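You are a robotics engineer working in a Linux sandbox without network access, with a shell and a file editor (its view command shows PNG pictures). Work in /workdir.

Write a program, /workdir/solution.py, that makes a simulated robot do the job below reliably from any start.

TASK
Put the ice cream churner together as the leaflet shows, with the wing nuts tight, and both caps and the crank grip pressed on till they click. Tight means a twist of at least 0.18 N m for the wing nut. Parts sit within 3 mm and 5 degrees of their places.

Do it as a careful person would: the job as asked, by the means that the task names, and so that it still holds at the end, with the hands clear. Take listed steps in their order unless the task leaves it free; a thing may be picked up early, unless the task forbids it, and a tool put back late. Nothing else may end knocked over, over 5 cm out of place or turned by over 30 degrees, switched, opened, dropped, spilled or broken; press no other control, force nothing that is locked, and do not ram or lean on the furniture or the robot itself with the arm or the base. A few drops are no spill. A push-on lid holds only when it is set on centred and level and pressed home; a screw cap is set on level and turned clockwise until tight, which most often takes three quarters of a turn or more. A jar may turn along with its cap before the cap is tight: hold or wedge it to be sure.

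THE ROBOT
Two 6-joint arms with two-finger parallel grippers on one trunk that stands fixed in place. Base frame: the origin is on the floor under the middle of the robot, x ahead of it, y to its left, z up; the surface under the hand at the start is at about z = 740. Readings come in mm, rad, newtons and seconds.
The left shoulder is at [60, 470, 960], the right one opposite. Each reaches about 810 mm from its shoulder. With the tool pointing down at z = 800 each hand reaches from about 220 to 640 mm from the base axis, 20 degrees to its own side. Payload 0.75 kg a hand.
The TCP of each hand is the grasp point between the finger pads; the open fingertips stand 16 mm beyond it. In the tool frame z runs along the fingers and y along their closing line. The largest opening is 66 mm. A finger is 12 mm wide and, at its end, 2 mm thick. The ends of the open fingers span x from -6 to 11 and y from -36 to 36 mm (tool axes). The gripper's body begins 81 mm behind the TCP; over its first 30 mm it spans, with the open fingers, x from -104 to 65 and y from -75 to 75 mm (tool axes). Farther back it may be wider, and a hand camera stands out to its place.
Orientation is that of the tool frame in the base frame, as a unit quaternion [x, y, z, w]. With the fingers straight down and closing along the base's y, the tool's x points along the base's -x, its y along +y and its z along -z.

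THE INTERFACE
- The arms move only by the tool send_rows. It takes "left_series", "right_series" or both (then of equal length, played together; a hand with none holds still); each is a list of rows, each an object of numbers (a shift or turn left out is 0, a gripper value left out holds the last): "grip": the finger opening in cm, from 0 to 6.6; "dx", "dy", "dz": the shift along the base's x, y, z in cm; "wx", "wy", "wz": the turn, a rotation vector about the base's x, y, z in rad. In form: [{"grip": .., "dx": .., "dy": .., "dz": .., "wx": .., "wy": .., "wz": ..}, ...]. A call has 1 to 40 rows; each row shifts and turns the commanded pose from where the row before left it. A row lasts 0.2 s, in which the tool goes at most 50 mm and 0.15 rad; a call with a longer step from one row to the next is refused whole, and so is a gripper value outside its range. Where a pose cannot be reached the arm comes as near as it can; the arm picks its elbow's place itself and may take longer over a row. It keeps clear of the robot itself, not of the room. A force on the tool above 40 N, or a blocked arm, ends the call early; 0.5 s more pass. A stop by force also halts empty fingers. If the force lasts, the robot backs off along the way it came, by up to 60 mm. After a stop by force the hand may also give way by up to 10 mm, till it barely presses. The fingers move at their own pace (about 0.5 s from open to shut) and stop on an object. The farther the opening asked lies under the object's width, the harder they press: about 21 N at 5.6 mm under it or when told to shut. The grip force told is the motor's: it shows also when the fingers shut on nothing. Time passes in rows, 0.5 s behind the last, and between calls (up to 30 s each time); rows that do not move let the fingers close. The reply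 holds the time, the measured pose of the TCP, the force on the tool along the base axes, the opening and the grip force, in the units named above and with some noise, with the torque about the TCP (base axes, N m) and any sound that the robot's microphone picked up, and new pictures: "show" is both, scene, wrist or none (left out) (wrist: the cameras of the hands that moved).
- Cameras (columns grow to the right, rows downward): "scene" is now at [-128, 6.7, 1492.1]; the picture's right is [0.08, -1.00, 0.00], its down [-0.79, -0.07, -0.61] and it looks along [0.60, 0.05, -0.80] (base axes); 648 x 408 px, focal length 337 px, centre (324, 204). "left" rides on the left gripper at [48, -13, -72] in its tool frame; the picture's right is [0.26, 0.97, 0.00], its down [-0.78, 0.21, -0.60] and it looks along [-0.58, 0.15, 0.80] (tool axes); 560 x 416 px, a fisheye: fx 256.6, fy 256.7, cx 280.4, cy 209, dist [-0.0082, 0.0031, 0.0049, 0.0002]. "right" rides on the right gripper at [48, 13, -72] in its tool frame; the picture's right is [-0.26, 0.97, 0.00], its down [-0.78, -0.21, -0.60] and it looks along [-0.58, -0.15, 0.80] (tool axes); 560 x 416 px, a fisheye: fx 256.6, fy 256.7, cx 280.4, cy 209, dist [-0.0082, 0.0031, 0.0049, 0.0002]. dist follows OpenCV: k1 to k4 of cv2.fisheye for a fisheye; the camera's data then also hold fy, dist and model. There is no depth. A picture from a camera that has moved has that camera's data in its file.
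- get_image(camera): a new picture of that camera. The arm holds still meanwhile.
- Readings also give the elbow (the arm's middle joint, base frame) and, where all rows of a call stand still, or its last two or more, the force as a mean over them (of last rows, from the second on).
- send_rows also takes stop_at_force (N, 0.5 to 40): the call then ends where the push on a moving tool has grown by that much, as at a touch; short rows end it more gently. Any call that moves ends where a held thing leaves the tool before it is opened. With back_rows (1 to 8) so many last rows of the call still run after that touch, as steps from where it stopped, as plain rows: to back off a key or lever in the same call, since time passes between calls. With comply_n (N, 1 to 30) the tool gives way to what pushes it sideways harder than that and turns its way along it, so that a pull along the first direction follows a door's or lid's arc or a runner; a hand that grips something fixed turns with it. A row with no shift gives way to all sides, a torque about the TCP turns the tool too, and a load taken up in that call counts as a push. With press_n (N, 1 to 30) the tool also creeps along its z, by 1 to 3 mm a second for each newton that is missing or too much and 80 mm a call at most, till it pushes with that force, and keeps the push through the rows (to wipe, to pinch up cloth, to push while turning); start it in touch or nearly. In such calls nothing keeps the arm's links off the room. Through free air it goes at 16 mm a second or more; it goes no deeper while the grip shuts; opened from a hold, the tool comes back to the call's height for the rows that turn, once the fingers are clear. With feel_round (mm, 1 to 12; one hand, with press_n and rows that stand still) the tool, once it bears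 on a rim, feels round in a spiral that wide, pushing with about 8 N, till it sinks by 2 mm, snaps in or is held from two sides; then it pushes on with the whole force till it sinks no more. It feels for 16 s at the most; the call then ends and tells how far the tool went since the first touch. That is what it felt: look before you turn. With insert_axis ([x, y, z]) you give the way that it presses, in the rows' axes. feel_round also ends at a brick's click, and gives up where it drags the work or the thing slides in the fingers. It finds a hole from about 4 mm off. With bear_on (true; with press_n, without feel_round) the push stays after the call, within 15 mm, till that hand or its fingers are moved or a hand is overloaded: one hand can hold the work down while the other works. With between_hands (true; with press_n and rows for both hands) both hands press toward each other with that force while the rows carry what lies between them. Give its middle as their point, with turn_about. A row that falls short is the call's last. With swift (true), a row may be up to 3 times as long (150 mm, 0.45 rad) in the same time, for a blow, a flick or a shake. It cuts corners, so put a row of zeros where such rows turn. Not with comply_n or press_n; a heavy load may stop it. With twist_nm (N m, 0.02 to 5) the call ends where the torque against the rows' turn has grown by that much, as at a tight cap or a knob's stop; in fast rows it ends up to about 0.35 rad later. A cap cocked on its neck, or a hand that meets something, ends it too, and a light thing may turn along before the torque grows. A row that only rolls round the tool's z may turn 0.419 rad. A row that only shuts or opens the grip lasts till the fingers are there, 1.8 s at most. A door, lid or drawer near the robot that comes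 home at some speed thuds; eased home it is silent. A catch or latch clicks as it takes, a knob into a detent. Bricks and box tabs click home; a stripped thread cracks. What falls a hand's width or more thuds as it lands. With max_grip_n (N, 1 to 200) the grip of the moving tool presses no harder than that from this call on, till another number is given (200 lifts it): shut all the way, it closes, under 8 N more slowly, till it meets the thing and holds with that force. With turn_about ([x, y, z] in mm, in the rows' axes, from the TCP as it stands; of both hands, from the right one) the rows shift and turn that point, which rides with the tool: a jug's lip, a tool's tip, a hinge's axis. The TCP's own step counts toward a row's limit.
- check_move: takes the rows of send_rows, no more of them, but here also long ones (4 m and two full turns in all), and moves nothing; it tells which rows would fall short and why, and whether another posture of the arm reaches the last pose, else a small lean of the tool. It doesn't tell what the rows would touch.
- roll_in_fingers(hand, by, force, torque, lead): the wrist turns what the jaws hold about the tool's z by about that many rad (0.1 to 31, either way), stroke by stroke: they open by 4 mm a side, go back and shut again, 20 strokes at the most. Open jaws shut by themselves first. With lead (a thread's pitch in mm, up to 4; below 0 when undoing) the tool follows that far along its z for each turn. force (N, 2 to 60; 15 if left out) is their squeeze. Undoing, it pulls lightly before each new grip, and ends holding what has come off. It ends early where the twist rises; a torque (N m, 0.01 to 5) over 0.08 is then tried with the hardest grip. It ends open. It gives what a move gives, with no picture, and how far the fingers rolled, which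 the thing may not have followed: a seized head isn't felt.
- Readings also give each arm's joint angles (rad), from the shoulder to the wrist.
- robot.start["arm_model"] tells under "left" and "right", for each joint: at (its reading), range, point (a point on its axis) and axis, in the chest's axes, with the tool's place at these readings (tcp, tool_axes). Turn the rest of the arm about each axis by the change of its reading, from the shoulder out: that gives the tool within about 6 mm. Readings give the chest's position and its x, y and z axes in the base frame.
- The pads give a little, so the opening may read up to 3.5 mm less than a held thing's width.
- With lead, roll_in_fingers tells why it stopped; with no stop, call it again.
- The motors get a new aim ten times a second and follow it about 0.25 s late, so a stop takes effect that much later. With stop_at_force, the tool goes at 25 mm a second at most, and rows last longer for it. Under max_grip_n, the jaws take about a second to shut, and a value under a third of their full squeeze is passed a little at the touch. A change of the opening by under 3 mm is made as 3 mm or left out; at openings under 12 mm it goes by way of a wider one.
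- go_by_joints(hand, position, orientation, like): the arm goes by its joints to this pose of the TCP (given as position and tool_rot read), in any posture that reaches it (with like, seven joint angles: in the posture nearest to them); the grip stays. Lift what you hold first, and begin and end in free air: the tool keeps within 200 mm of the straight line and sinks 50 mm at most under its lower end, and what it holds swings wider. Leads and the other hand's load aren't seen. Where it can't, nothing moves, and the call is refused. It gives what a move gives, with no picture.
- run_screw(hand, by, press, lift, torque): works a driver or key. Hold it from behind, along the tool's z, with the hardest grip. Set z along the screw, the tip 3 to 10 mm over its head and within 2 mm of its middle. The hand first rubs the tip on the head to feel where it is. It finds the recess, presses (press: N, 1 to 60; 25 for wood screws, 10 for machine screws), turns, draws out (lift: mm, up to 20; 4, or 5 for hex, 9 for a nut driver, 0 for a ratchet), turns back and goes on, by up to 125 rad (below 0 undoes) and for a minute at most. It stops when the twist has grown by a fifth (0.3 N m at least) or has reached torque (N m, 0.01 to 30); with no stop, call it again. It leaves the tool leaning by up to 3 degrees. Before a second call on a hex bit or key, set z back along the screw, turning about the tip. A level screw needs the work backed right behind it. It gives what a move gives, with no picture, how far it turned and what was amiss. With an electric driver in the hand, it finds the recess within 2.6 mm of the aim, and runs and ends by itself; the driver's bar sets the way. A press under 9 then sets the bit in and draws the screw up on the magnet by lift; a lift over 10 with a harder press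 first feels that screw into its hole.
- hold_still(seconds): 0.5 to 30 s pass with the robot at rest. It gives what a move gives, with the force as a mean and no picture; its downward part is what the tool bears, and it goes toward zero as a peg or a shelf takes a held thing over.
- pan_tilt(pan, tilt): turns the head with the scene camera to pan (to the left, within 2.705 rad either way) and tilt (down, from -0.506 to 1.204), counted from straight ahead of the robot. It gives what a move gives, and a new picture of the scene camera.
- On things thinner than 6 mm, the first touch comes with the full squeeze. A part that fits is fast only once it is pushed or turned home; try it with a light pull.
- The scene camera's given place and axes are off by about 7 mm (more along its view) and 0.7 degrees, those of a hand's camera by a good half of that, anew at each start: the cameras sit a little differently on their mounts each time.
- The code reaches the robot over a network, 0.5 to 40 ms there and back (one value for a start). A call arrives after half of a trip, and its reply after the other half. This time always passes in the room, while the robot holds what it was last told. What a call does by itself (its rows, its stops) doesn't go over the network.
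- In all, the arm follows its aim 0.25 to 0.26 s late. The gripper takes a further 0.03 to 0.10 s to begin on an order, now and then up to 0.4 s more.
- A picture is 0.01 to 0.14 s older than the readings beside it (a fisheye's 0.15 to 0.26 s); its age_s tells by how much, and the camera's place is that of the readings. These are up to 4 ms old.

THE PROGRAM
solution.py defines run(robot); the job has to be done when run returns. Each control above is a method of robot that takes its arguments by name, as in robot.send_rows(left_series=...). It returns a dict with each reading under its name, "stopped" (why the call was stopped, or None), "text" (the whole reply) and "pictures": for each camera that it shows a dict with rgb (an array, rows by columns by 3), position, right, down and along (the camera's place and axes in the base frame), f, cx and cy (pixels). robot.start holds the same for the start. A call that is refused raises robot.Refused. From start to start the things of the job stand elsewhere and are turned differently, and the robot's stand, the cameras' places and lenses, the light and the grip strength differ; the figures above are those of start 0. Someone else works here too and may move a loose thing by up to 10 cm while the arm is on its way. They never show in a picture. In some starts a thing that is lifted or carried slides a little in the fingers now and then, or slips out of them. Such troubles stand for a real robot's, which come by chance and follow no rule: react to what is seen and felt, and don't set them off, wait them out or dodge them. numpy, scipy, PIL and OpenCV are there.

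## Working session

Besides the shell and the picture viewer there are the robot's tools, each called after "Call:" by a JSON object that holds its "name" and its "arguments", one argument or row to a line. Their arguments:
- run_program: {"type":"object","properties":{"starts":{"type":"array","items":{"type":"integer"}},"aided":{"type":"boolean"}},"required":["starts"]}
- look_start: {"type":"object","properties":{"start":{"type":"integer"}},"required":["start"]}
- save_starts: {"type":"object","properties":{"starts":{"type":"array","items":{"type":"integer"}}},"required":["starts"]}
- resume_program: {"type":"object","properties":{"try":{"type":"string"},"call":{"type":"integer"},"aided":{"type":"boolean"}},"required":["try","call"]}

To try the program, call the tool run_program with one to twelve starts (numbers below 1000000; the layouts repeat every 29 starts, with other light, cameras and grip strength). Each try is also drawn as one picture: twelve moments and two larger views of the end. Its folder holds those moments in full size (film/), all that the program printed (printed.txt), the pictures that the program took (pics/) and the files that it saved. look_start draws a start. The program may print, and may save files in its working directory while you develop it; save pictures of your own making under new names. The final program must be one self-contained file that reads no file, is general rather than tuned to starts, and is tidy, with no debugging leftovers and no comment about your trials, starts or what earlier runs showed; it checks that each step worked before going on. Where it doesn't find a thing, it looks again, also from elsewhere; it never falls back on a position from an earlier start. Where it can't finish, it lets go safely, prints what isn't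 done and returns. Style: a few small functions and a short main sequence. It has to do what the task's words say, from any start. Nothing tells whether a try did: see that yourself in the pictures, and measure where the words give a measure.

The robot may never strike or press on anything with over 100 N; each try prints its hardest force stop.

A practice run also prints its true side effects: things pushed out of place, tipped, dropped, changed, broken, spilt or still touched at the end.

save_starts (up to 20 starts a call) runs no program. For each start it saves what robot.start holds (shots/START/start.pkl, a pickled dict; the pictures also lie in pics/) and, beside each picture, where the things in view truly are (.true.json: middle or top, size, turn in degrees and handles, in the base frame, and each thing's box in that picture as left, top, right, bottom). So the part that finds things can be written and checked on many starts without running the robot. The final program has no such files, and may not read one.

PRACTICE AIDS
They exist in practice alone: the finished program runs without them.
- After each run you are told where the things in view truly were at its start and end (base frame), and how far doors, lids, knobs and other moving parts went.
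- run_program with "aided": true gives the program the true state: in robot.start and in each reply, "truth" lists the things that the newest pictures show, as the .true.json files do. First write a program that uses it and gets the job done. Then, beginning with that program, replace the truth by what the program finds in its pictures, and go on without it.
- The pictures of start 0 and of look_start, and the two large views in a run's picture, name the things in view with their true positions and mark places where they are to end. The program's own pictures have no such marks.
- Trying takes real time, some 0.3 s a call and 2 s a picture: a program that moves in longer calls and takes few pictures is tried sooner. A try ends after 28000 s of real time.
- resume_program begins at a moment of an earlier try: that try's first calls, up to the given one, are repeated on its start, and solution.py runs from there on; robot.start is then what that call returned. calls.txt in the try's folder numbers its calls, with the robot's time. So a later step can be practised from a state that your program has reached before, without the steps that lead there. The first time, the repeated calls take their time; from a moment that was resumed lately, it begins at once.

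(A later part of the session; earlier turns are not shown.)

```bash
cd /workdir; cat src/bench.py
```

```text
from plan import *
from tune import *


# ---------------------------------------------------------------- handling things

LIFT = np.array([0, -1, 0, 0, 1, 0])
STEADY = {  # along and about which of its own axes a held part, seen end on, moves less than its pictures suggest
    "pack": (1, 1, 1, 1, 0.03, 1), **dict.fromkeys(("black cap", "white cap"), (0.6, 0.6, 0.1, 0.03, 0.03, 1))}
DEG = np.repeat([1, 57.3], 3)  # DEV


def trace(*words):  # DEV
    print(*[np.round(w, 2) if isinstance(w, (float, np.ndarray, np.floating)) else w for w in words], flush=True)  # DEV


class Bench:
    """The two arms, the table and the things on it, as far as they are known."""

    def __init__(self, robot):
        self.robot, self.arms = robot, [Arm(robot, side) for side in SIDES]
        self.things, self.clues, self.rounds, self.drags = [], [], 0, 0
        self.table = self.head = self.site = None

    def learn(self):
        """Looks the table over, up to three times, and tells if all the parts are found."""
        views = []
        for self.rounds in range(3):
            with suppress(Trouble):
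                scene, more = tour(self.robot, self.arms, Arm.glide, self.rounds)
                views = views[-len(more):] + more
                self.table, self.things = understand(self.arms, scene, views)
                self.head = scene.pose
            if all(len(self.all(kind)) == KINDS[kind].count for kind in KINDS if kind != "rest"):
                return True
        return False

    def all(self, kind):
        return [thing for thing in self.things if thing.kind == kind]

    def others(self, *things):
        return [other for other in self.things if other not in things]

    @property
    def churner(self):
        """The tub, followed by the parts that are seated in it."""
        return self.all("tub") + [thing for thing in self.things if thing.seated]

    def nearest_arm(self, thing):
        return min(self.arms, key=lambda arm: norm(shoulder(arm.side) - thing.middle))

    def relief(self, but=None):
        return Relief(self.table, self.others(but))

    def take_stock(self):
        """Looks the whole table over again, and finds anew whatever is no longer where it was."""
        self.rounds += 1
        scene, views = tour(self.robot, self.arms, self.travel, self.rounds)
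        scene.pose, self.table.bare = self.head, np.maximum(self.table.bare, Table(views).bare)
        tub = find([scene] + views, self.table, "tub", [], [STANDING]) or self.all("tub")[0]
        turn = wrap(yaw_of(tub.pose) - yaw_of(self.all("tub")[0].pose), np.pi)
        hint = upright(*tub.pose[:2, 3], yaw_of(self.all("tub")[0].pose) + turn)
        if not self.track_churner(best_views(views, tub, 4), hint):
            raise Lost("the tub is not to be seen")
        loose = self.others(*self.churner)
        doubted = [thing for thing in loose if settle(views, thing, self.things, 2, 0.05) < thing.least + 0.1]
        trace("stock", [(t.kind, float(round(t.score, 2))) for t in loose])
        kept, views, self.clues = [t for t in self.things if t not in doubted], views + self.clues, []
        self.things = find_all([scene] + views, self.table, KINDS, list(kept), fallen=True)
        for thing in self.things[len(kept):]:
            orient(best_views(views, thing, 6), thing, solids(self.things, thing))
            trace("  found", thing.kind, thing.score, thing.middle, lean_of(thing.pose))
        for thing in doubted:
            if len(self.all(thing.kind)) < KINDS[thing.kind].count and thing.score > thing.least - 0.08:
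                self.things.append(thing)

    def bulk(self, arm):
        """Points all over the hand and what it holds, in the tool's frame."""
        load = apply(inv(arm.hold), arm.held.shape.points[::9]) if arm.held else np.zeros((0, 3))
        return np.r_[BODY, finger_points(arm.opening)[0], load]

    def above(self, arm, tool, least=25):
        """The pose straight above a tool pose in which the hand is clear of everything near it."""
        return raised(tool, max(least, 14 - self.relief(arm.held).room(carried(tool, self.bulk(arm)), 20)))

    def travel(self, arm, goal):
        """Goes to a posture, as high as it takes to pass over everything, with the other arm out of the way."""
        for other in self.arms:
            if other is not arm and abs(other.q - other.home()).max() > 0.2 and abs(goal - arm.home()).max() > 0.2:
                self.travel(other, other.home())
        relief, bulk, goal = self.relief(arm.held), self.bulk(arm), np.clip(goal, LOWEST, HIGHEST)

        def room(lift):
            path = np.linspace(arm.q, goal, 30) + LIFT * lift
            return relief.room(carried(np.array([arm.pose(q) for q in path]), bulk), 20).min()

        lift = next((lift for lift in np.arange(0, 0.6, 0.04) if room(lift) > 8 + 60 * min(lift, 0.2)), 0.6)
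        stops = [np.clip(q + LIFT * lift, LOWEST, HIGHEST) for q in (arm.q, goal)]
        arm.glide(*stops * bool(lift), goal)

    def hover(self, arm, tool, least=25):
        self.travel(arm, arm.angles(self.above(arm, tool, least)))

    def rise(self, arm):
        arm.slide(self.above(arm, arm.tool))

    def look(self, arm, *holds):
        """Takes a picture, measures in it how the held thing sits in the fingers, and blanks that thing out."""
        view = arm.look()
        if arm.held:
            self.measure_hold(arm, view, [arm.hold, *holds])
            for solid in arm.held.shape.solids:
                view.cover(apply(arm.held.pose, solid.ends[:, 0]), 3)
        return view

    def measure_hold(self, arm, view, holds):
        thing, fits = arm.held, []
        near = [t for t in self.others(thing) if norm(t.middle - view.tool[:3, 3]) < 170]
        for doubt, handicap in ((thing.play, 0), (3, 0.04)):
            for pose in (view.tool @ inv(hold) for hold in holds):
                own, tool = (np.kron(np.eye(2), axes[:3, :3]) for axes in (pose, view.tool))
                spread = own * doubt @ own.T @ tool * (2, 1, 2, 0.06, 0.1, 0.06)
                fit = Fit(view, thing.shape, pose, about(apply(view.tool, PINCH) - pose[:3, 3]) @ spread, solids(near))
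                fits.append((fit.score - handicap, fit))
            best = max(fits, key=lambda pair: pair[0])[1]
            if best.score > 0.55:
                break
        trace("  hold", self.robot.n, best.score, gap(view.tool @ inv(holds[0]), best.pose) * DEG, arm.opening)
        if best.score < thing.least:
            raise Lost(f"the {thing.kind} is not seen in the fingers")
        thing.pose = best.pose
        if thing.kind == "nut" and arm.opening > 25:  # held by its tips, it may be set down as if its wings lay level
            thing.pose = best.pose @ turned(Z, wrap(yaw_of(inv(best.pose) @ view.tool @ turned(Z, np.pi / 2)), np.pi))
        orient([view], thing)
        arm.hold = inv(thing.pose) @ view.tool

    def refit(self, views, thing, shift=3.0, swing=0.08):
        """Corrects the pose of a thing by close views, and tells whether they show it."""
        spread = np.c_[thing.freedom(shift, swing), camera_spread(views[0], thing.pose, 0.6, 0.002)]
        around = solids([t for t in self.things if all(t is not arm.held for arm in self.arms)], thing)
        turns = quarters(8)[:4] if thing.kind == "nut" and lean_of(thing.pose) < 0.7 and swing > 0.15 else [STANDING]
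        fit = max((Fit(views, thing.shape, thing.pose @ turn, spread, around) for turn in turns),
                  key=lambda fit: fit.score)
        trace("  see", self.robot.n, thing.kind, fit.score, gap(thing.pose, fit.pose) * DEG)
        if fit.score > thing.least:
            thing.pose, thing.score = fit.pose, fit.score
        return fit.score > thing.least

    def track_churner(self, views, *hints):
        """Corrects the pose of the tub and of all the parts seated in it, and tells whether the views show it."""
        parts, tub = self.churner, self.churner[0]
        group = Shape(*[Placed(solid, inv(tub.pose) @ t.pose) for t in parts for solid in t.shape.solids], spacing=3)
        fits = []
        for pose, doubt in [(tub.pose, 1), (tub.pose, 3)] + [(hint, 2) for hint in hints]:
            if not any(fit.score > 0.48 for fit in fits):
                spread = np.c_[tub.freedom(4, 0.06) * doubt, camera_spread(views[0], pose, 0.3, 0.001)]
                fits.append(Fit(views, group, pose, spread))
        best = max(fits, key=lambda fit: fit.score)
        trace("  churner", best.score, gap(tub.pose, best.pose) * DEG, len(fits))
        if best.score < 0.28:
            return False
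        self.shift_churner(best.pose)
        return True

    def shift_churner(self, pose):
        shift = upright(*pose[:2, 3], yaw_of(pose)) @ inv(self.churner[0].pose)
        for part in self.churner:
            part.pose = shift @ part.pose

    def miss(self, thing, view, how):
        """Gives a thing up as lost, and keeps the view that failed to show it as a clue."""
        self.things, self.clues = self.others(thing) if thing.movable else self.things, [view]
        raise Lost(f"the {thing.kind} {how}")

    def seize(self, arm, thing, grasp):
        """Looks at a thing from close by and shuts the fingers on it."""
        grasps = grasps_for(thing.kind)
        arm.grip(OPEN)
        self.hover(arm, thing.pose @ grasps.poses[grasp], 35)
        view, expected = arm.look(), thing.pose
        if not (self.track_churner([view]) if thing.kind == "tub"
                else self.refit([view], thing) or self.refit([view], thing, 8, 0.25)):
            self.miss(thing, view, "is not where it was")
        orient([view], thing, solids(self.things, thing))
        thing.square_up()
        if norm(gap(expected, thing.pose) * np.repeat([1, 40], 3)) > 8:
            raise Trouble(f"the {thing.kind} lies otherwise than thought")
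        tool, width = thing.pose @ grasps.poses[grasp], grasps.widths[grasp]
        if thing.kind == "nut" and lean_of(thing.pose) > 0.7:
            tool = raised(tool, TABLE - 0.5 - apply(tool, finger_points(width)[0])[:, 2].min())
        opening = min(grasps.openings[grasp] + 8, OPEN)
        if self.relief().room(carried(tool, finger_points(opening)[0]), 3) < -0.5:
            opening = grasps.openings[grasp]
        arm.grip(opening)
        arm.alight(raised(tool, 24), 2, 2)
        arm.slide(raised(tool, 10))
        arm.alight(tool, 1.2)
        miss = gap(tool, arm.tool)  # DEV
        arm.grip(0)
        trace("  shut", arm.opening, grasps.widths[grasp], miss[:3], arm.reply[arm.side + "_grip_force"])
        if not max(width - 4.5, 0.5) < arm.opening < width + 4 + 20 * grasps.askew[grasp]:
            arm.grip(opening)
            raise Trouble(f"the fingers missed the {thing.kind}")
        arm.held, arm.hold = thing, inv(thing.pose) @ arm.tool
        thing.origin, thing.play = thing.pose, 1 if grasps.askew[grasp] else STEADY.get(thing.kind, 1)

    def pick(self, arm, thing, grasp):
        self.seize(arm, thing, grasp)
        self.rise(arm)
        self.look(arm, grasps_for(thing.kind).squared[grasp])

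    def release(self, arm):
        if arm.held and arm.held.kind == "tub":
            self.shift_churner(arm.tool @ inv(arm.hold))
        elif arm.held:
            arm.held.pose = arm.tool @ inv(arm.hold)
        arm.held = None
        arm.grip(arm.opening + 11)
        self.rise(arm)
        arm.grip(OPEN)

    def lay(self, arm, pose):
        thing, tool = arm.held, pose @ arm.hold
        arm.slide(raised(tool, 12))
        arm.alight(raised(tool, 1.5), 2)
        arm.slide(raised(tool, -2))
        self.release(arm)
        if lean_of(pose) < 0.7 and thing.kind != "bridge":
            thing.pose = upright(*thing.pose[:2, 3], yaw_of(thing.pose))

    def set_down(self, arm, pose):
        """Stands the held thing on the table."""
        thing = arm.held
        self.hover(arm, pose @ arm.hold)
        self.look(arm)
        self.lay(arm, pose)
        self.spot(arm, thing, "did not stay as it was set down")

    def spot(self, arm, thing, how):
        """Corrects the pose of a thing that may be well off, by a picture from where the hand is."""
        if not self.refit([view := arm.look()], thing, 4, 0.15) and not self.refit([view], thing, 12, 0.4):
            self.miss(thing, view, how)

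    def shove(self, pack):
        """Slides a lying pack under two fingertips, and tells if there is a way to."""
        arm, tools = best_shove(self.arms, self.table, pack, self.relief(pack))
        if arm:
            arm.grip(50)
            self.hover(arm, tools[0], 35)
            self.spot(arm, pack, "is not where it was")
            tips = carried(tools[0], finger_points(50)[0])
            tools = raised(tools, -Relief(self.table, [pack]).room(tips, 0) - 9)
            arm.slide(tools[0], pace=6)
            trace("  pressed", gap(tools[0], arm.tool) * DEG, arm.reply[arm.side + "_wrist_force"])
            arm.trail(tools)
            trace("  shoved", gap(tools[-1], arm.tool) * DEG, arm.reply[arm.side + "_wrist_force"])
            pack.pose = tools[-1] @ inv(tools[0]) @ pack.pose
            self.rise(arm)
            self.spot(arm, pack, "did not follow the hand")
        return bool(arm)

    def stand_up(self, pack):
        """Makes one move toward standing a lying pack up by the stub on its top, and tells if there is one."""
        arm, way = best_raising(self.arms, self.table, pack, self.relief(pack))
        if not arm:
            return self.shove(pack)
        arm.grip(OPEN)
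        self.hover(arm, raisings(pack)[1][way][0], 35)
        expected = pack.middle
        self.spot(arm, pack, "is not where it was")
        if norm(pack.middle - expected) > 8:
            raise Trouble("the pack lies otherwise than thought")
        poses, tools = raisings(pack)
        tools, along = tools[way], pack.pose[:3, 2]
        arm.grip(24)
        arm.slide(frame(8 * along + 20 * Z) @ tools[0])
        arm.alight(frame(4 * along) @ tools[0])
        arm.slide(frame(-3 * along) @ tools[0], pace=4)
        miss = gap(tools[0], arm.tool)  # DEV
        arm.grip(0)
        trace("  stub", self.robot.n, arm.opening, miss[:3] @ pack.pose[:3, :3], arm.reply[arm.side + "_grip_force"])
        if not 6 < arm.opening < 13:
            raise Trouble("the fingers missed the pack's stub")
        arm.trail(tools)
        trace("  raised", self.robot.n, arm.opening, gap(tools[-1], arm.tool) * DEG)
        arm.look()  # DEV
        arm.slide(raised(tools[-1], -2))
        pack.pose = upright(*poses[way[0], -1, :2, 3], yaw_of(poses[way[0], -1]))
        self.release(arm)
        self.spot(arm, pack, "did not stand up")
        return True

    def clear_hands(self):
        """Puts back what the hands still hold, and lifts them clear."""
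        for arm in self.arms:
            if arm.opening < 0.5:
                arm.held = None
            if arm.held and arm.held.movable:
                with suppress(Trouble):
                    self.rise(arm)
                    self.hover(arm, arm.held.origin @ arm.hold)
                    self.lay(arm, arm.held.origin)
            if arm.held or arm.opening < OPEN - 2:
                with suppress(Trouble):
                    self.release(arm)

    def withdraw(self):
        self.clear_hands()
        for arm in self.arms:
            with suppress(Trouble):
                self.travel(arm, arm.home())

    def drag(self, tub, site):
        """Slides the tub toward a site by its wall or a lug, as far as one hold reaches; tells if there is a way."""
        grasps, relief = grasps_for("tub"), Relief(self.table, self.others(*self.churner))
        stages = np.array([nudged(tub.pose, gap(tub.pose, site) * share) for share in np.linspace(0, 1, 11)])
        own = grasps.own_costs(self.table, tub.pose, grasps.poses)
        own += Relief(self.table, self.churner[1:]).crowding(tub.pose @ grasps.poses, grasps.openings)
        costs = np.maximum.accumulate(grasps.efforts(self.arms, stages, grasps.poses, own, relief))
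        rolls = np.stack([arm.angles(stages[:, None] @ grasps.poses)[..., 5] for arm in self.arms], 1)
        costs[abs(rolls - rolls[0]) > 3] = np.inf
        costs = costs - 1.0 * np.arange(11)[:, None, None]
        last, arm, grasp = np.unravel_index(costs.argmin(), costs.shape)
        trace("drag", last, arm, costs.min() + last)
        if not last:
            return False
        arm, self.drags = self.arms[arm], self.drags + 1
        self.seize(arm, tub, grasp)
        arm.trail(tub.pose @ inv(stages[0]) @ stages[:last + 1] @ arm.hold)
        trace("  dragged", gap(stages[last] @ arm.hold, arm.tool))
        self.release(arm)
        if not self.track_churner([arm.look()]):
            raise Lost("the tub did not follow the hand")
        return True
```

```bash
cd /workdir; cat src/job.py; cat src/arm.py
```

```text
from bench import *


# ---------------------------------------------------------------- the churner

NUT_SEAT, NUT_REST = POST_TOP + 8, 5.7  # the height of a tight nut, and how much higher a loose one rests on its stud
Seat = namedtuple("Seat", "base at turns entries twist asides", defaults=(0, (0, 0, 0)))
SEATS = {  # on what a part sits and where, in how many turns, the heights at which it enters, its play about z, and
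    # how far along its x it has most room at each entry
    "pack": Seat("tub", (0, 0, TUB_FLOOR), 4, (78, 57, 6), 0.04, (-3, 2, 1)),
    "can": Seat("tub", (0, 0, TUB_FLOOR), 24, (96,)), "dasher": Seat("can", (0, 0, 4.3), 4, (110,)),
    "lid": Seat("can", (0, 0, 109), 24, (66, 36, 6)), "bridge": Seat("tub", (0, 0, POST_TOP), 2, (38, 16, 7)),
    "nut": Seat("tub", (POST, 0, NUT_SEAT), 4, ()), "small gear": Seat("bridge", (0, 0, 8), 4, (30, 17), 0.1),
    "large gear": Seat("bridge", (*AXLE, 9), 1, (29, 7), 0.03), "grip": Seat("large gear", (*CRANK, 8), 24, (20,)),
    "black cap": Seat("bridge", (*AXLE, 30), 24, (8,)), "white cap": Seat("bridge", (0, 0, 29), 24, (9,))}
NOWHERE = np.zeros((0, 4, 4))
BY_THE_HUB = frame((PINCH[0], 0, 20.5), Y * np.pi)
PECKS = np.r_[[(0, 0, 0), (0, 0, 1), (0, 0, -1)], np.c_[circle(2, 5), [0, 2, -2, 1, -1]]]


def levelled(pose):
    return upright(*pose[:2, 3], yaw_of(pose), pose[2, 3])


def base_pose(bench, kind):
    base = levelled(bench.all(SEATS[kind].base)[0].pose)
    return frame(base[:3, 3], bench.all("tub")[0].pose[:3, :3]) if kind == "dasher" else base


def seats(bench, kind):
    """The poses in which a part of that kind may yet be seated."""
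    base, seat = base_pose(bench, kind), SEATS[kind]
    local = [frame(seat.at) @ turn @ turned(Z, np.pi / 4 * (kind == "pack")) for turn in quarters(seat.turns)]
    if kind == "nut":
        local += [turned(Z, np.pi) @ pose for pose in local]
    taken = [thing.middle for thing in bench.all(kind) if thing.seated]
    return np.array([base @ pose for pose in local
                     if all(norm(apply(base @ pose, SHAPES[kind].middle) - middle) > 30 for middle in taken)])


def survey(bench, arm, tool):
    """Looks at the churner from both sides of a tool pose and from above it, and gives the views."""
    tool, views = bench.above(arm, tool), []
    for side in (1, -1, 0):
        q = arm.angles(bench.above(arm, frame(tool[:3, :3] @ (-20 * abs(side), 60 * side, 0) * (1, 1, 0)) @ tool, 0))
        if leeway(q) > 0.03 or not side:
            bench.travel(arm, q)
            views.append(bench.look(arm))
    if not bench.track_churner(views):
        raise Lost("the churner is not where it was")
    return views


def sight(bench, arm, seat):
    """Looks at the seat for the held part, and gives its corrected pose."""
    kind = arm.held.kind
    local = inv(base_pose(bench, kind)) @ seat
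    if not bench.refit(survey(bench, arm, seat @ arm.hold), bench.all(SEATS[kind].base)[0], 1.5, 0.02):
        raise Lost(f"the {SEATS[kind].base} is not where it was")
    return base_pose(bench, kind) @ local


def offset(arm, seat):
    """The step from a seat to where the held thing is."""
    return gap(seat, arm.tool @ inv(arm.hold))


def poise(bench, arm, seat, height):
    """Brings the held thing to rest exactly above its seat, and once more if it has slid in the fingers."""
    if abs(offset(arm, seat)[2] - height) > 16:
        arm.slide(raised(seat, height + 10) @ arm.hold)
    for _ in range(2):
        arm.alight(raised(seat, height) @ arm.hold)
        bench.look(arm)
        trace("  over", height, offset(arm, seat) * DEG)
        if norm(offset(arm, raised(seat, height))[:3] * (1, 1, 0.5)) < 1.6:
            return


def sink(arm, seat, height):
    """Lowers the held thing by stages to a height above its seat, pushing where it sticks; tells if it got there."""
    start = offset(arm, seat)[2]
    for stage in np.linspace(start, height, int(abs(start - height) / 25) + 2)[1:]:
        arm.slide(raised(seat, stage) @ arm.hold, pace=6)
        trace("  sink", stage, offset(arm, seat) * DEG, arm.reply[arm.side + "_wrist_force"])
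        if offset(arm, seat)[2] > stage + 3.5 and arm.held.kind != "pack":
            arm.press(raised(seat, offset(arm, seat)[2] - 1) @ arm.hold, 10)
            trace("  push", offset(arm, seat) * DEG)
        if offset(arm, seat)[2] > stage + 4:
            return False
    return True


def enter(bench, arm, seat, number):
    """Gets the held thing past an entry, pecking round about if it is held up there, and gives the seat as met."""
    fitting = SEATS[arm.held.kind]
    entry, aside = fitting.entries[number], fitting.asides[number]
    for i, (x, y, turn) in enumerate(PECKS):
        met = seat @ turned(Z, turn * fitting.twist)
        tried = frame((x, y, 0)) @ met @ frame(X * aside)
        if number and arm.held.kind == "pack":
            sink(arm, tried, entry + 4)
        elif i or not number:
            poise(bench, arm, tried, entry + 4)
        if sink(arm, tried, max(entry - 9, 1)) or arm.held.tight:
            return met
    raise Trouble(f"the {arm.held.kind} does not go in")


def sink_home(bench, arm, seat):
    """Lowers the held thing onto its seat, and tells if a picture shows it there."""
    sink(arm, seat, -0.5)
    bench.look(arm)
    trace("  home", offset(arm, seat) * DEG)
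    return offset(arm, seat)[2] < 3 and norm(offset(arm, seat)[:2]) < 5 and norm(offset(arm, seat)[3:5]) < 0.1


def click(arm, tool, forces):
    """Presses straight down toward a tool pose, ever harder, till the part under the hand clicks."""
    for force in forces:
        if not arm.pressed.tight:
            arm.press(raised(tool, gap(tool, arm.tool)[2] - 1), force)
            trace("  press", force, gap(tool, arm.tool) * DEG, arm.pressed.tight)


def press_home(bench, thing):
    """Presses a part that sits on its pin down with the shut fingertips."""
    costs = pick_costs(bench.arms, bench.table, thing, bench.relief(thing))
    arm, grasp = np.unravel_index(costs.argmin(), costs.shape)
    arm, tool = bench.arms[arm], thing.pose @ grasps_for(thing.kind).poses[grasp]
    if costs.min() == np.inf or not bench.refit(survey(bench, arm, tool), thing, 1, 0.02):
        thing.seated = False
        raise Lost(f"the {thing.kind} is not on its pin")
    tips = apply(tool, finger_points(0)[0])
    top = apply(thing.pose, Z * thing.shape.points[:, 2].max())
    tool, arm.pressed = frame(top - tips[tips[:, 2] < tips[:, 2].min() + 0.7].mean(0)) @ tool, thing
    arm.grip(0)
    arm.slide(raised(tool, 16))
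    arm.alight(raised(tool, 5))
    arm.slide(tool, pace=6)
    click(arm, tool, (18, 26, 32, 37))
    bench.rise(arm)
    if not thing.tight:
        raise Trouble(f"the {thing.kind} does not click")


def start_nut(bench, arm, seat):
    """Sets the held nut on its stud and turns it till it has taken the thread."""
    for peck in PECKS[[0, 0, 3]]:
        if lean_of(arm.hold @ inv(BY_THE_HUB)) > 0.1 or arm.hold[2, 3] > BY_THE_HUB[2, 3] + 4:
            raise Trouble("the nut has slid in the fingers")
        poise(bench, arm, nudged(seat, np.r_[peck[:2], 0, 0, 0, 0]), 12)
        arm.slide(raised(seat, 3) @ arm.hold, pace=6)
        hold, axis = arm.hold, inv(arm.hold)[:3, 3]
        arm.roll(4.5, axis, twist_nm=0.3)
        bench.look(arm, *[turned(Z, -lag) @ hold for lag in (0.25, 0.5)])
        trace("  started", offset(arm, seat) * DEG, lean_of(arm.held.pose) * 57.3, arm.stopped)
        if 2 < offset(arm, seat)[2] < NUT_REST + 1.7:
            return seat @ frame(Z * (NUT_REST - 0.6), Z * yaw_of(inv(seat) @ arm.held.pose))
        arm.slide(raised(arm.tool, 3))
        arm.roll(-2.8 - arm.aim[5], axis, twist_nm=0.15)
        arm.slide(raised(arm.tool, 8))
        bench.look(arm, hold)
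    raise Trouble("the nut does not take")


def hub_grasp(arm, nut):
    """The tool pose that takes a nut on its stud by the hub, clear of the bridge, with half a turn left to go."""
    pose = upright(*nut.pose[:2, 3], yaw_of(nut.pose), max(nut.pose[2, 3], TABLE + NUT_SEAT + 1))
    return pose @ turned(Z, np.pi * np.round((1.35 + arm.angles(pose @ BY_THE_HUB)[5]) / np.pi)) @ BY_THE_HUB


def spot_nut(bench, views, nut):
    """Corrects where a nut stands on its stud and how it is turned."""
    height = nut.pose[2, 3]
    if not bench.refit(views, nut, 1.2, 0.3):
        nut.seated = False
        raise Lost("the nut is not on its stud")
    nut.pose = upright(*nut.pose[:2, 3], yaw_of(nut.pose), height)


def stroke(bench, arm, nut):
    """Looks how a nut stands on its stud, gives it up to half a turn, and tells if it is tight."""
    axis, expected = inv(BY_THE_HUB)[:3, 3], nut.middle
    arm.roll(arm.angles(hub_grasp(arm, nut))[5] - arm.aim[5], axis)
    view = arm.look()
    if not bench.track_churner([view]) or norm(nut.middle - expected) > 8:
        raise Trouble("the churner has shifted")
    spot_nut(bench, [view], nut)
    arm.grip(25)
    arm.alight(hub_grasp(arm, nut), 1.5, 3)
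    arm.grip(0)
    trace("  hub", arm.opening, gap(hub_grasp(arm, nut), arm.tool) * DEG)
    if not 9 < arm.opening < 18:
        raise Trouble("the fingers missed the nut")
    start = arm.q[5]
    arm.roll(1.6 - arm.aim[5], axis, twist_nm=0.22)
    trace("  stroke", start, arm.q[5], arm.opening, arm.reply[arm.side + "_moment"][2], nut.pose[2, 3] - TABLE - NUT_SEAT)
    if arm.stopped:
        arm.roll(0.8, axis, 0.04, twist_nm=0.25)
        trace("  proof", arm.q[5], arm.reply[arm.side + "_moment"][2], arm.stopped)
        nut.tight = bool(arm.stopped) and arm.opening > 9
    turn = arm.q[5] - start
    nut.pose = upright(*nut.pose[:2, 3], yaw_of(nut.pose) - turn, max(nut.pose[2, 3] - turn / 6.3, TABLE + NUT_SEAT))
    arm.grip(48)
    arm.slide(raised(arm.tool, 12))
    return nut.tight


def tighten(bench, nut):
    """Screws a started nut down with the nearer hand."""
    arm = bench.nearest_arm(nut)
    views, tub, bridge = survey(bench, arm, hub_grasp(arm, nut)), bench.all("tub")[0], bench.all("bridge")[0]
    nut.pose[:2, 3] = apply(tub.pose, X * POST * np.sign(apply(inv(tub.pose), nut.middle)[0]))[:2]
    bench.refit(views, bridge, 1, 0.01)
    spot_nut(bench, views, nut)
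    arm.grip(48)
    bench.hover(arm, hub_grasp(arm, nut))
    arm.slide(raised(hub_grasp(arm, nut), 12))
    any(stroke(bench, arm, nut) for _ in range(18))
    bench.release(arm)
    bridge.pose = levelled(bridge.pose)
    bench.track_churner([arm.look()])


def insert(bench, arm, seat):
    """Brings the held part home on its seat, lets go of it and checks that it sits there."""
    if arm.held.kind == "nut":
        seat = seat @ turned(Z, arm.angles(seat @ arm.hold)[5] + 2.4)
    thing, seat = arm.held, sight(bench, arm, seat)
    arm.pressed = thing if thing.kind in CLICKING else None
    if thing.kind == "large gear":
        seat = seat @ turned(Z, -wrap(yaw_of(inv(seat) @ bench.all("small gear")[0].pose), np.pi / 6) * 12 / 32)
    for number in range(len(SEATS[thing.kind].entries)):
        seat = enter(bench, arm, seat, number)
    if thing.kind == "nut":
        seat = start_nut(bench, arm, seat)
    elif thing.kind in CLICKING:
        arm.slide(seat @ arm.hold, pace=6)
        click(arm, seat @ arm.hold, (14, 20))
    elif not any(sink_home(bench, arm, seat) for _ in range(2)):
        raise Trouble(f"the {thing.kind} does not go home")
    thing.seated = True
    bench.release(arm)
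    thing.pose, view = seat, arm.look()
    bench.track_churner([view])
    if not bench.refit([view], thing, 1.5, 0.2 if thing.kind == "nut" else 0.05) and not thing.tight:
        thing.seated = bench.refit(survey(bench, arm, arm.tool), thing, 1.5, 0.1)
    if not thing.seated:
        raise Lost(f"the {thing.kind} did not stay in its seat")


def carry(bench, things, goals, reserved=()):
    """Takes one of the things to a goal, or to a spot on the way there."""
    thing, way = min(((t, route(bench.arms, bench.table, t, bench.others(t), goals, reserved)) for t in things),
                     key=lambda pair: pair[1].cost)
    trace("carry", bench.robot.n, thing.kind, way.arm.side, way.cost, thing.middle)
    if way.cost == np.inf and thing.kind == "pack" and lean_of(thing.pose) > 0.7 and bench.stand_up(thing):
        return
    if way.cost == np.inf:
        near = [t for t in bench.others(thing) if t.movable and norm(t.middle[:2] - thing.middle[:2]) < 160]
        if not near or not len(goals):
            raise Lost(f"there is no way to take the {thing.kind}")
        return carry(bench, near, NOWHERE, churner_at(upright(*thing.middle[:2])))
    bench.pick(way.arm, thing, way.grasp)
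    place = best_place(way.arm, thing, way.arm.hold, way.arm.opening + 11, bench.relief(thing), way)
    if place is None:
        raise Trouble(f"the {thing.kind} sits askew in the fingers")
    if place < len(goals):
        insert(bench, way.arm, goals[place])
    else:
        bench.set_down(way.arm, way.places[place])


def place_tub(bench):
    """Makes one move toward having the tub where both arms reach it, and tells if it is there."""
    tub = bench.churner[0]
    if bench.site is not None and (norm(gap(bench.site, tub.pose) * np.repeat([1, POST], 3)) < 25
                                   or any(part.kind == "bridge" for part in bench.churner)):
        return True
    site, blockers = work_site(bench.arms, bench.table, tub, bench.others(*bench.churner), 3 + bench.drags ** 2)
    trace("site", site[:2, 3], yaw_of(site), [t.kind for t in blockers])
    if blockers:
        lane = [Thing("tub", nudged(tub.pose, gap(tub.pose, site) * k / 4)) for k in range(1, 4)]
        carry(bench, blockers, NOWHERE, lane + churner_at(site))
    elif norm(gap(tub.pose, site)) < 1 or not bench.drag(tub, site):
        bench.site, bench.drags = tub.pose, 0
    return False


def search_churner(bench, kind):
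    """Looks for a missing part in the seats that are free for it and on the way down to them; tells if it is there."""
    tub, finds = bench.all("tub")[0], []
    arm = bench.nearest_arm(tub)
    heading = np.arctan2(*(tub.middle - shoulder(arm.side))[1::-1])
    views = survey(bench, arm, tool_pose(tub.middle + Z * 80, heading))
    for seat in {tuple(np.round(apply(seat, SHAPES[kind].middle))): seat for seat in seats(bench, kind)}.values():
        for thing in (Thing(kind, raised(seat, height)) for height in (0, 5, *SEATS[kind].entries)):
            if bench.refit(views, thing, 3, 0.2) and thing.score > thing.least + 0.1:
                finds.append((thing, norm(thing.middle - apply(seat, thing.shape.middle))))
    if finds:
        thing, distance = max(finds, key=lambda pair: pair[0].score)
        orient(views, thing, solids(bench.things))
        thing.seated = distance < 3 and lean_of(thing.pose) < 0.1
        bench.things.append(thing)
        trace("  fished", kind, thing.score, distance, lean_of(thing.pose), thing.seated)
    return bool(finds)


def recover(bench, kind):
    """Finds anew whatever is no longer where it was thought to be."""
    tub = bench.all("tub")[0]
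    aloft = [t for t in bench.all(kind) if t.movable and norm(t.middle[:2] - tub.middle[:2]) < 120]
    bench.things = [thing for thing in bench.things if thing not in aloft]
    if not aloft or not search_churner(bench, kind):
        bench.take_stock()


def fit_parts(bench, kind):
    """Makes one move toward having all parts of a kind fitted, and tells if they are."""
    if len(bench.all(kind)) < KINDS[kind].count and not search_churner(bench, kind):
        raise Lost(f"the {kind} is not to be seen")
    left = [thing for thing in bench.all(kind) if not thing.done]
    started = [t for t in left if t.seated or kind == "nut" and t.pose[2, 3] > TABLE + NUT_SEAT - 4]
    if started:
        started[0].seated = True
        (tighten if kind == "nut" else press_home)(bench, started[0])
    elif left:
        carry(bench, left, seats(bench, kind))
    return not left


def persist(bench, kind):
    """Makes move after move till a step of the leaflet is done, and picks up the pieces after each trouble."""
    lost = False
    for _ in range({"pack": 50, "nut": 30}.get(kind, 16)):
        try:
            if lost:
                recover(bench, kind)
            lost = False
            keep(bench)  # DEV
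            if place_tub(bench) and fit_parts(bench, kind):
                return True
        except Trouble as trouble:
            print(f"Trying again: {trouble}.")
            lost = isinstance(trouble, Lost)
            bench.clear_hands()
    return False


def run(robot):
    bench, steps = Bench(robot), list(SEATS)
    if bench.learn() or bench.all("tub"):
        watch(bench)  # DEV
        while steps and persist(bench, steps[0]):
            steps.pop(0)
        bench.withdraw()
    print(f"Not done: {', '.join(steps)}." if steps else "The churner is put together.")
from fit import *
from hand import *


# ---------------------------------------------------------------- one arm

STICKING = np.array([4.4, 11, 8, 3.5, 1.5, 6.5]) * 1e-3
STIFFNESS = np.array([70, 250, 230, 45, 70, 30]) * 1e3
OPEN = 66.0


class Trouble(Exception):
    """A step did not go as planned, and has to be begun anew."""


class Lost(Trouble):
    """Something may no longer be where it was thought to be."""


def read_joints(reply, side):
    """The joint angles, sharpened with the finer reading of the tool's place."""
    q = np.array(reply[side + "_joint angles"])[[0, 1, 3, 4, 5, 6]]
    q = q * np.where([1, 0, 0, 1, 0, 1], -SIDES[side], 1)
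    tool = frame(reply[side + "_position"], Rotation.from_quat(reply[side + "_tool_rot"]).as_matrix())
    weights = np.repeat([20, 1700], 3)
    system = np.r_[jacobian(side, q) * weights[:, None], np.eye(6) * 1500]
    return q + np.linalg.lstsq(system, np.r_[gap(forward(side, q), tool) * weights, np.zeros(6)], rcond=None)[0]


def eased(count):
    return (1 - np.cos(np.arange(1, count + 1) * np.pi / count)) / 2


class Arm:
    """Moves one arm by its true tool pose, making up for its joints' offsets, sag and friction."""

    def __init__(self, robot, side):
        self.robot, self.side = robot, side
        self.mount, self.trim = camera_mount(side), np.zeros(6)
        self.held = self.hold = self.pressed = None
        self.correct(np.zeros(12))
        self.note(robot.start)
        self.resync()

    def correct(self, errors):
        """Takes on the offsets of the six joints and the step by which the arm's base is off."""
        self.errors, self.offsets = errors, errors[:6]
        self.base = nudged(frame(shoulder(self.side)), errors[6:]) @ frame(-shoulder(self.side))

    def note(self, reply):
        self.reply, self.q, self.opening = reply, read_joints(reply, self.side), reply[self.side + "_opening"]
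        self.stopped = reply.get("stopped") or ("out of reach" if "out of reach" in reply["text"] else None)
        if self.pressed and any(sound in reply["text"].partition("heard:")[2] for sound in ("snap", "click")):
            self.pressed.seated = self.pressed.tight = True
        if self.stopped:
            self.aim, self.synced = self.q, False
            self.held = None if "left the tool" in self.stopped else self.held

    def resync(self):
        """Makes the commanded pose a known one again."""
        self.aim, self.synced = self.q + self.sag(self.q), True
        tool = forward(self.side, self.aim)
        with suppress(self.robot.Refused):
            self.note(self.robot.go_by_joints(hand=self.side, position=list(tool[:3, 3]),
                                              orientation=list(Rotation.from_matrix(tool[:3, :3]).as_quat())))

    def pose(self, q):
        return self.base @ forward(self.side, q + self.offsets)

    def angles(self, tools):
        return backward(self.side, inv(self.base) @ tools) - self.offsets

    @property
    def tool(self):
        return self.pose(self.q)

    def sag(self, q):
        reach = UPPER[2] * np.sin(q[1]) + UPPER[0] * np.cos(q[1])
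        return self.trim - np.array([0, 10 + reach / 20, 10, 0, 3, 0]) * 1e-3

    def send(self, aims, grip=None, **options):
        rows = []
        for start, end in zip([self.aim, *aims], aims):
            pace = np.linalg.norm((jacobian(self.side, (start + end) / 2) @ (end - start)).reshape(2, 3), axis=1)
            count = int((pace / (40, 0.13 if (end - start)[:5].any() else 0.41)).max()) + 1
            poses = [forward(self.side, q) for q in np.linspace(start, end, count + 1)]
            rows += [dict(zip(("dx", "dy", "dz", "wx", "wy", "wz"), gap(a, b) * np.repeat([0.1, 1], 3)))
                     for a, b in zip(poses, poses[1:])]
        if grip is not None:
            rows[0] = {**rows[0], "grip": np.clip(grip, 0, OPEN) / 10}
        self.aim = aims[-1]
        for start in range(0, len(rows), 40):
            self.note(self.robot.send_rows(**{self.side + "_series": rows[start:start + 40]}, **options))
            if self.stopped and "torque grew" not in self.stopped:
                raise Lost(self.stopped)

    def follow(self, path, **options):
        """Goes through the postures, leading each joint by its friction, and ends with the joints slack."""
        aims, at, way = [], self.q, np.zeros(6)
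        for q in path:
            moves = abs(q - at) > 3e-3
            way, at = np.where(moves, np.sign(q - at), way), np.where(moves, q, at)
            aims.append(q + self.sag(q) + way * STICKING)
        self.send(aims + [aims[-1], path[-1] + self.sag(path[-1])], **options)

    def alight(self, tool, within=0.8, tries=4):
        """Comes down exactly on a tool pose: every joint arrives moving, so that its friction is known."""
        goal = self.angles(tool)
        moves = jacobian(self.side, goal + self.offsets)[:3]
        rise = np.array([5, 0, -8, 0, 0, 6]) * 1e-3
        rise[[1, 3, 4]] = np.linalg.solve(moves[:, [1, 3, 4]], 8 * Z - moves @ rise)
        lead = np.sign(rise) * STICKING
        for _ in range(tries):
            end = goal + self.sag(goal) - lead
            self.send([end + (rise + 2 * lead) * share for share in (1.3, 1.3, 0.9, 0.6, 0.35, 0.2, 0.1, 0)])
            miss = gap(self.tool, tool)
            if miss[2] < -4 and self.reply[self.side + "_wrist_force"][2] > 15:
                raise Lost("the hand is held up")
            self.trim += np.clip(goal - self.q, -0.015, 0.015) * 0.5
            if norm(miss[:3] * (1, 1, 0.4)) < within:
                return

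    def glide(self, *goals):
        """Goes by the joints from posture to posture."""
        if not self.synced:
            self.resync()
        path = []
        for start, goal in zip((self.q, *goals), goals):
            poses = [forward(self.side, q) for q in np.linspace(start, goal, 9)]
            steps = np.array([gap(a, b) for a, b in zip(poses, poses[1:])]).reshape(8, 2, 3)
            count = int((np.linalg.norm(steps, axis=2) * 8 / (24, 0.075)).max()) + 2
            path += [start + (goal - start) * share for share in eased(count)]
        self.follow(path)

    def slide(self, tool, pace=12.0, **options):
        """Goes straight to a tool pose, by about pace mm a row."""
        start = self.tool
        step = gap(start, tool)
        count = int(max(norm(step[:3]) / pace, norm(step[3:]) / 0.06)) + 1
        self.follow([self.angles(nudged(start, step * share)) for share in eased(count)], **options)

    def trail(self, tools):
        """Goes slowly through evenly spaced tool poses."""
        steps = np.array([gap(a, b) for a, b in zip(tools, tools[1:])] + [np.zeros(6)])
        count = int((np.linalg.norm(steps.reshape(-1, 2, 3), axis=2).sum(0) / (9, 0.06)).max()) + 2
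        places = eased(count) * (len(tools) - 1)
        self.follow([self.angles(nudged(tools[int(at)], steps[int(at)] * (at % 1))) for at in places])

    def press(self, tool, force):
        """Pushes straight down at a tool pose, then eases off."""
        q = self.angles(tool)
        rest, push = q + self.sag(q), -jacobian(self.side, q + self.offsets)[2] * force / STIFFNESS
        self.send([rest + push * share for share in (0.15, 0.3, 0.45, 0.6, 0.75, 0.9, 1, 1, 1, 1, 0.7, 0.4, 0.15)])

    def roll(self, angle, pivot, pace=0.125, **options):
        """Turns the last joint, while the first and the fifth keep a point of the upright tool in its place."""
        aims = self.aim + np.outer(np.linspace(0, angle, int(abs(angle) / pace) + 2), np.eye(6)[5])
        drift = np.array([apply(forward(self.side, q), pivot)[:2] for q in aims])
        aims[:, [0, 4]] -= (drift - drift[0]) @ np.linalg.inv(jacobian(self.side, self.aim)[:2, [0, 4]]).T
        self.send(list(aims[1:]), **options)

    def grip(self, opening, **options):
        self.send([self.aim] * 2, grip=opening, **options)

    def look(self):
        self.send([self.aim], show="wrist")
        view = View(self.reply["pictures"][self.side], self.tool @ self.mount)
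        mask_fingers(view, self.mount, self.opening)
        view.arm, view.q, view.tool = self, self.q, self.tool
        return view

    def over(self, heading, radius, height, tilt=0.0, roll=0.0, aside=0.0):
        """The posture that holds the tool so far out from the shoulder; headings count away from the middle."""
        s = SIDES[self.side]
        at = (*(shoulder(self.side)[:2] + polar(radius, heading * s)), height)
        return self.angles(tool_pose(at, (heading + aside) * s, tilt, roll * s))

    def home(self):
        return self.over(0.3, 260, 1080)
```

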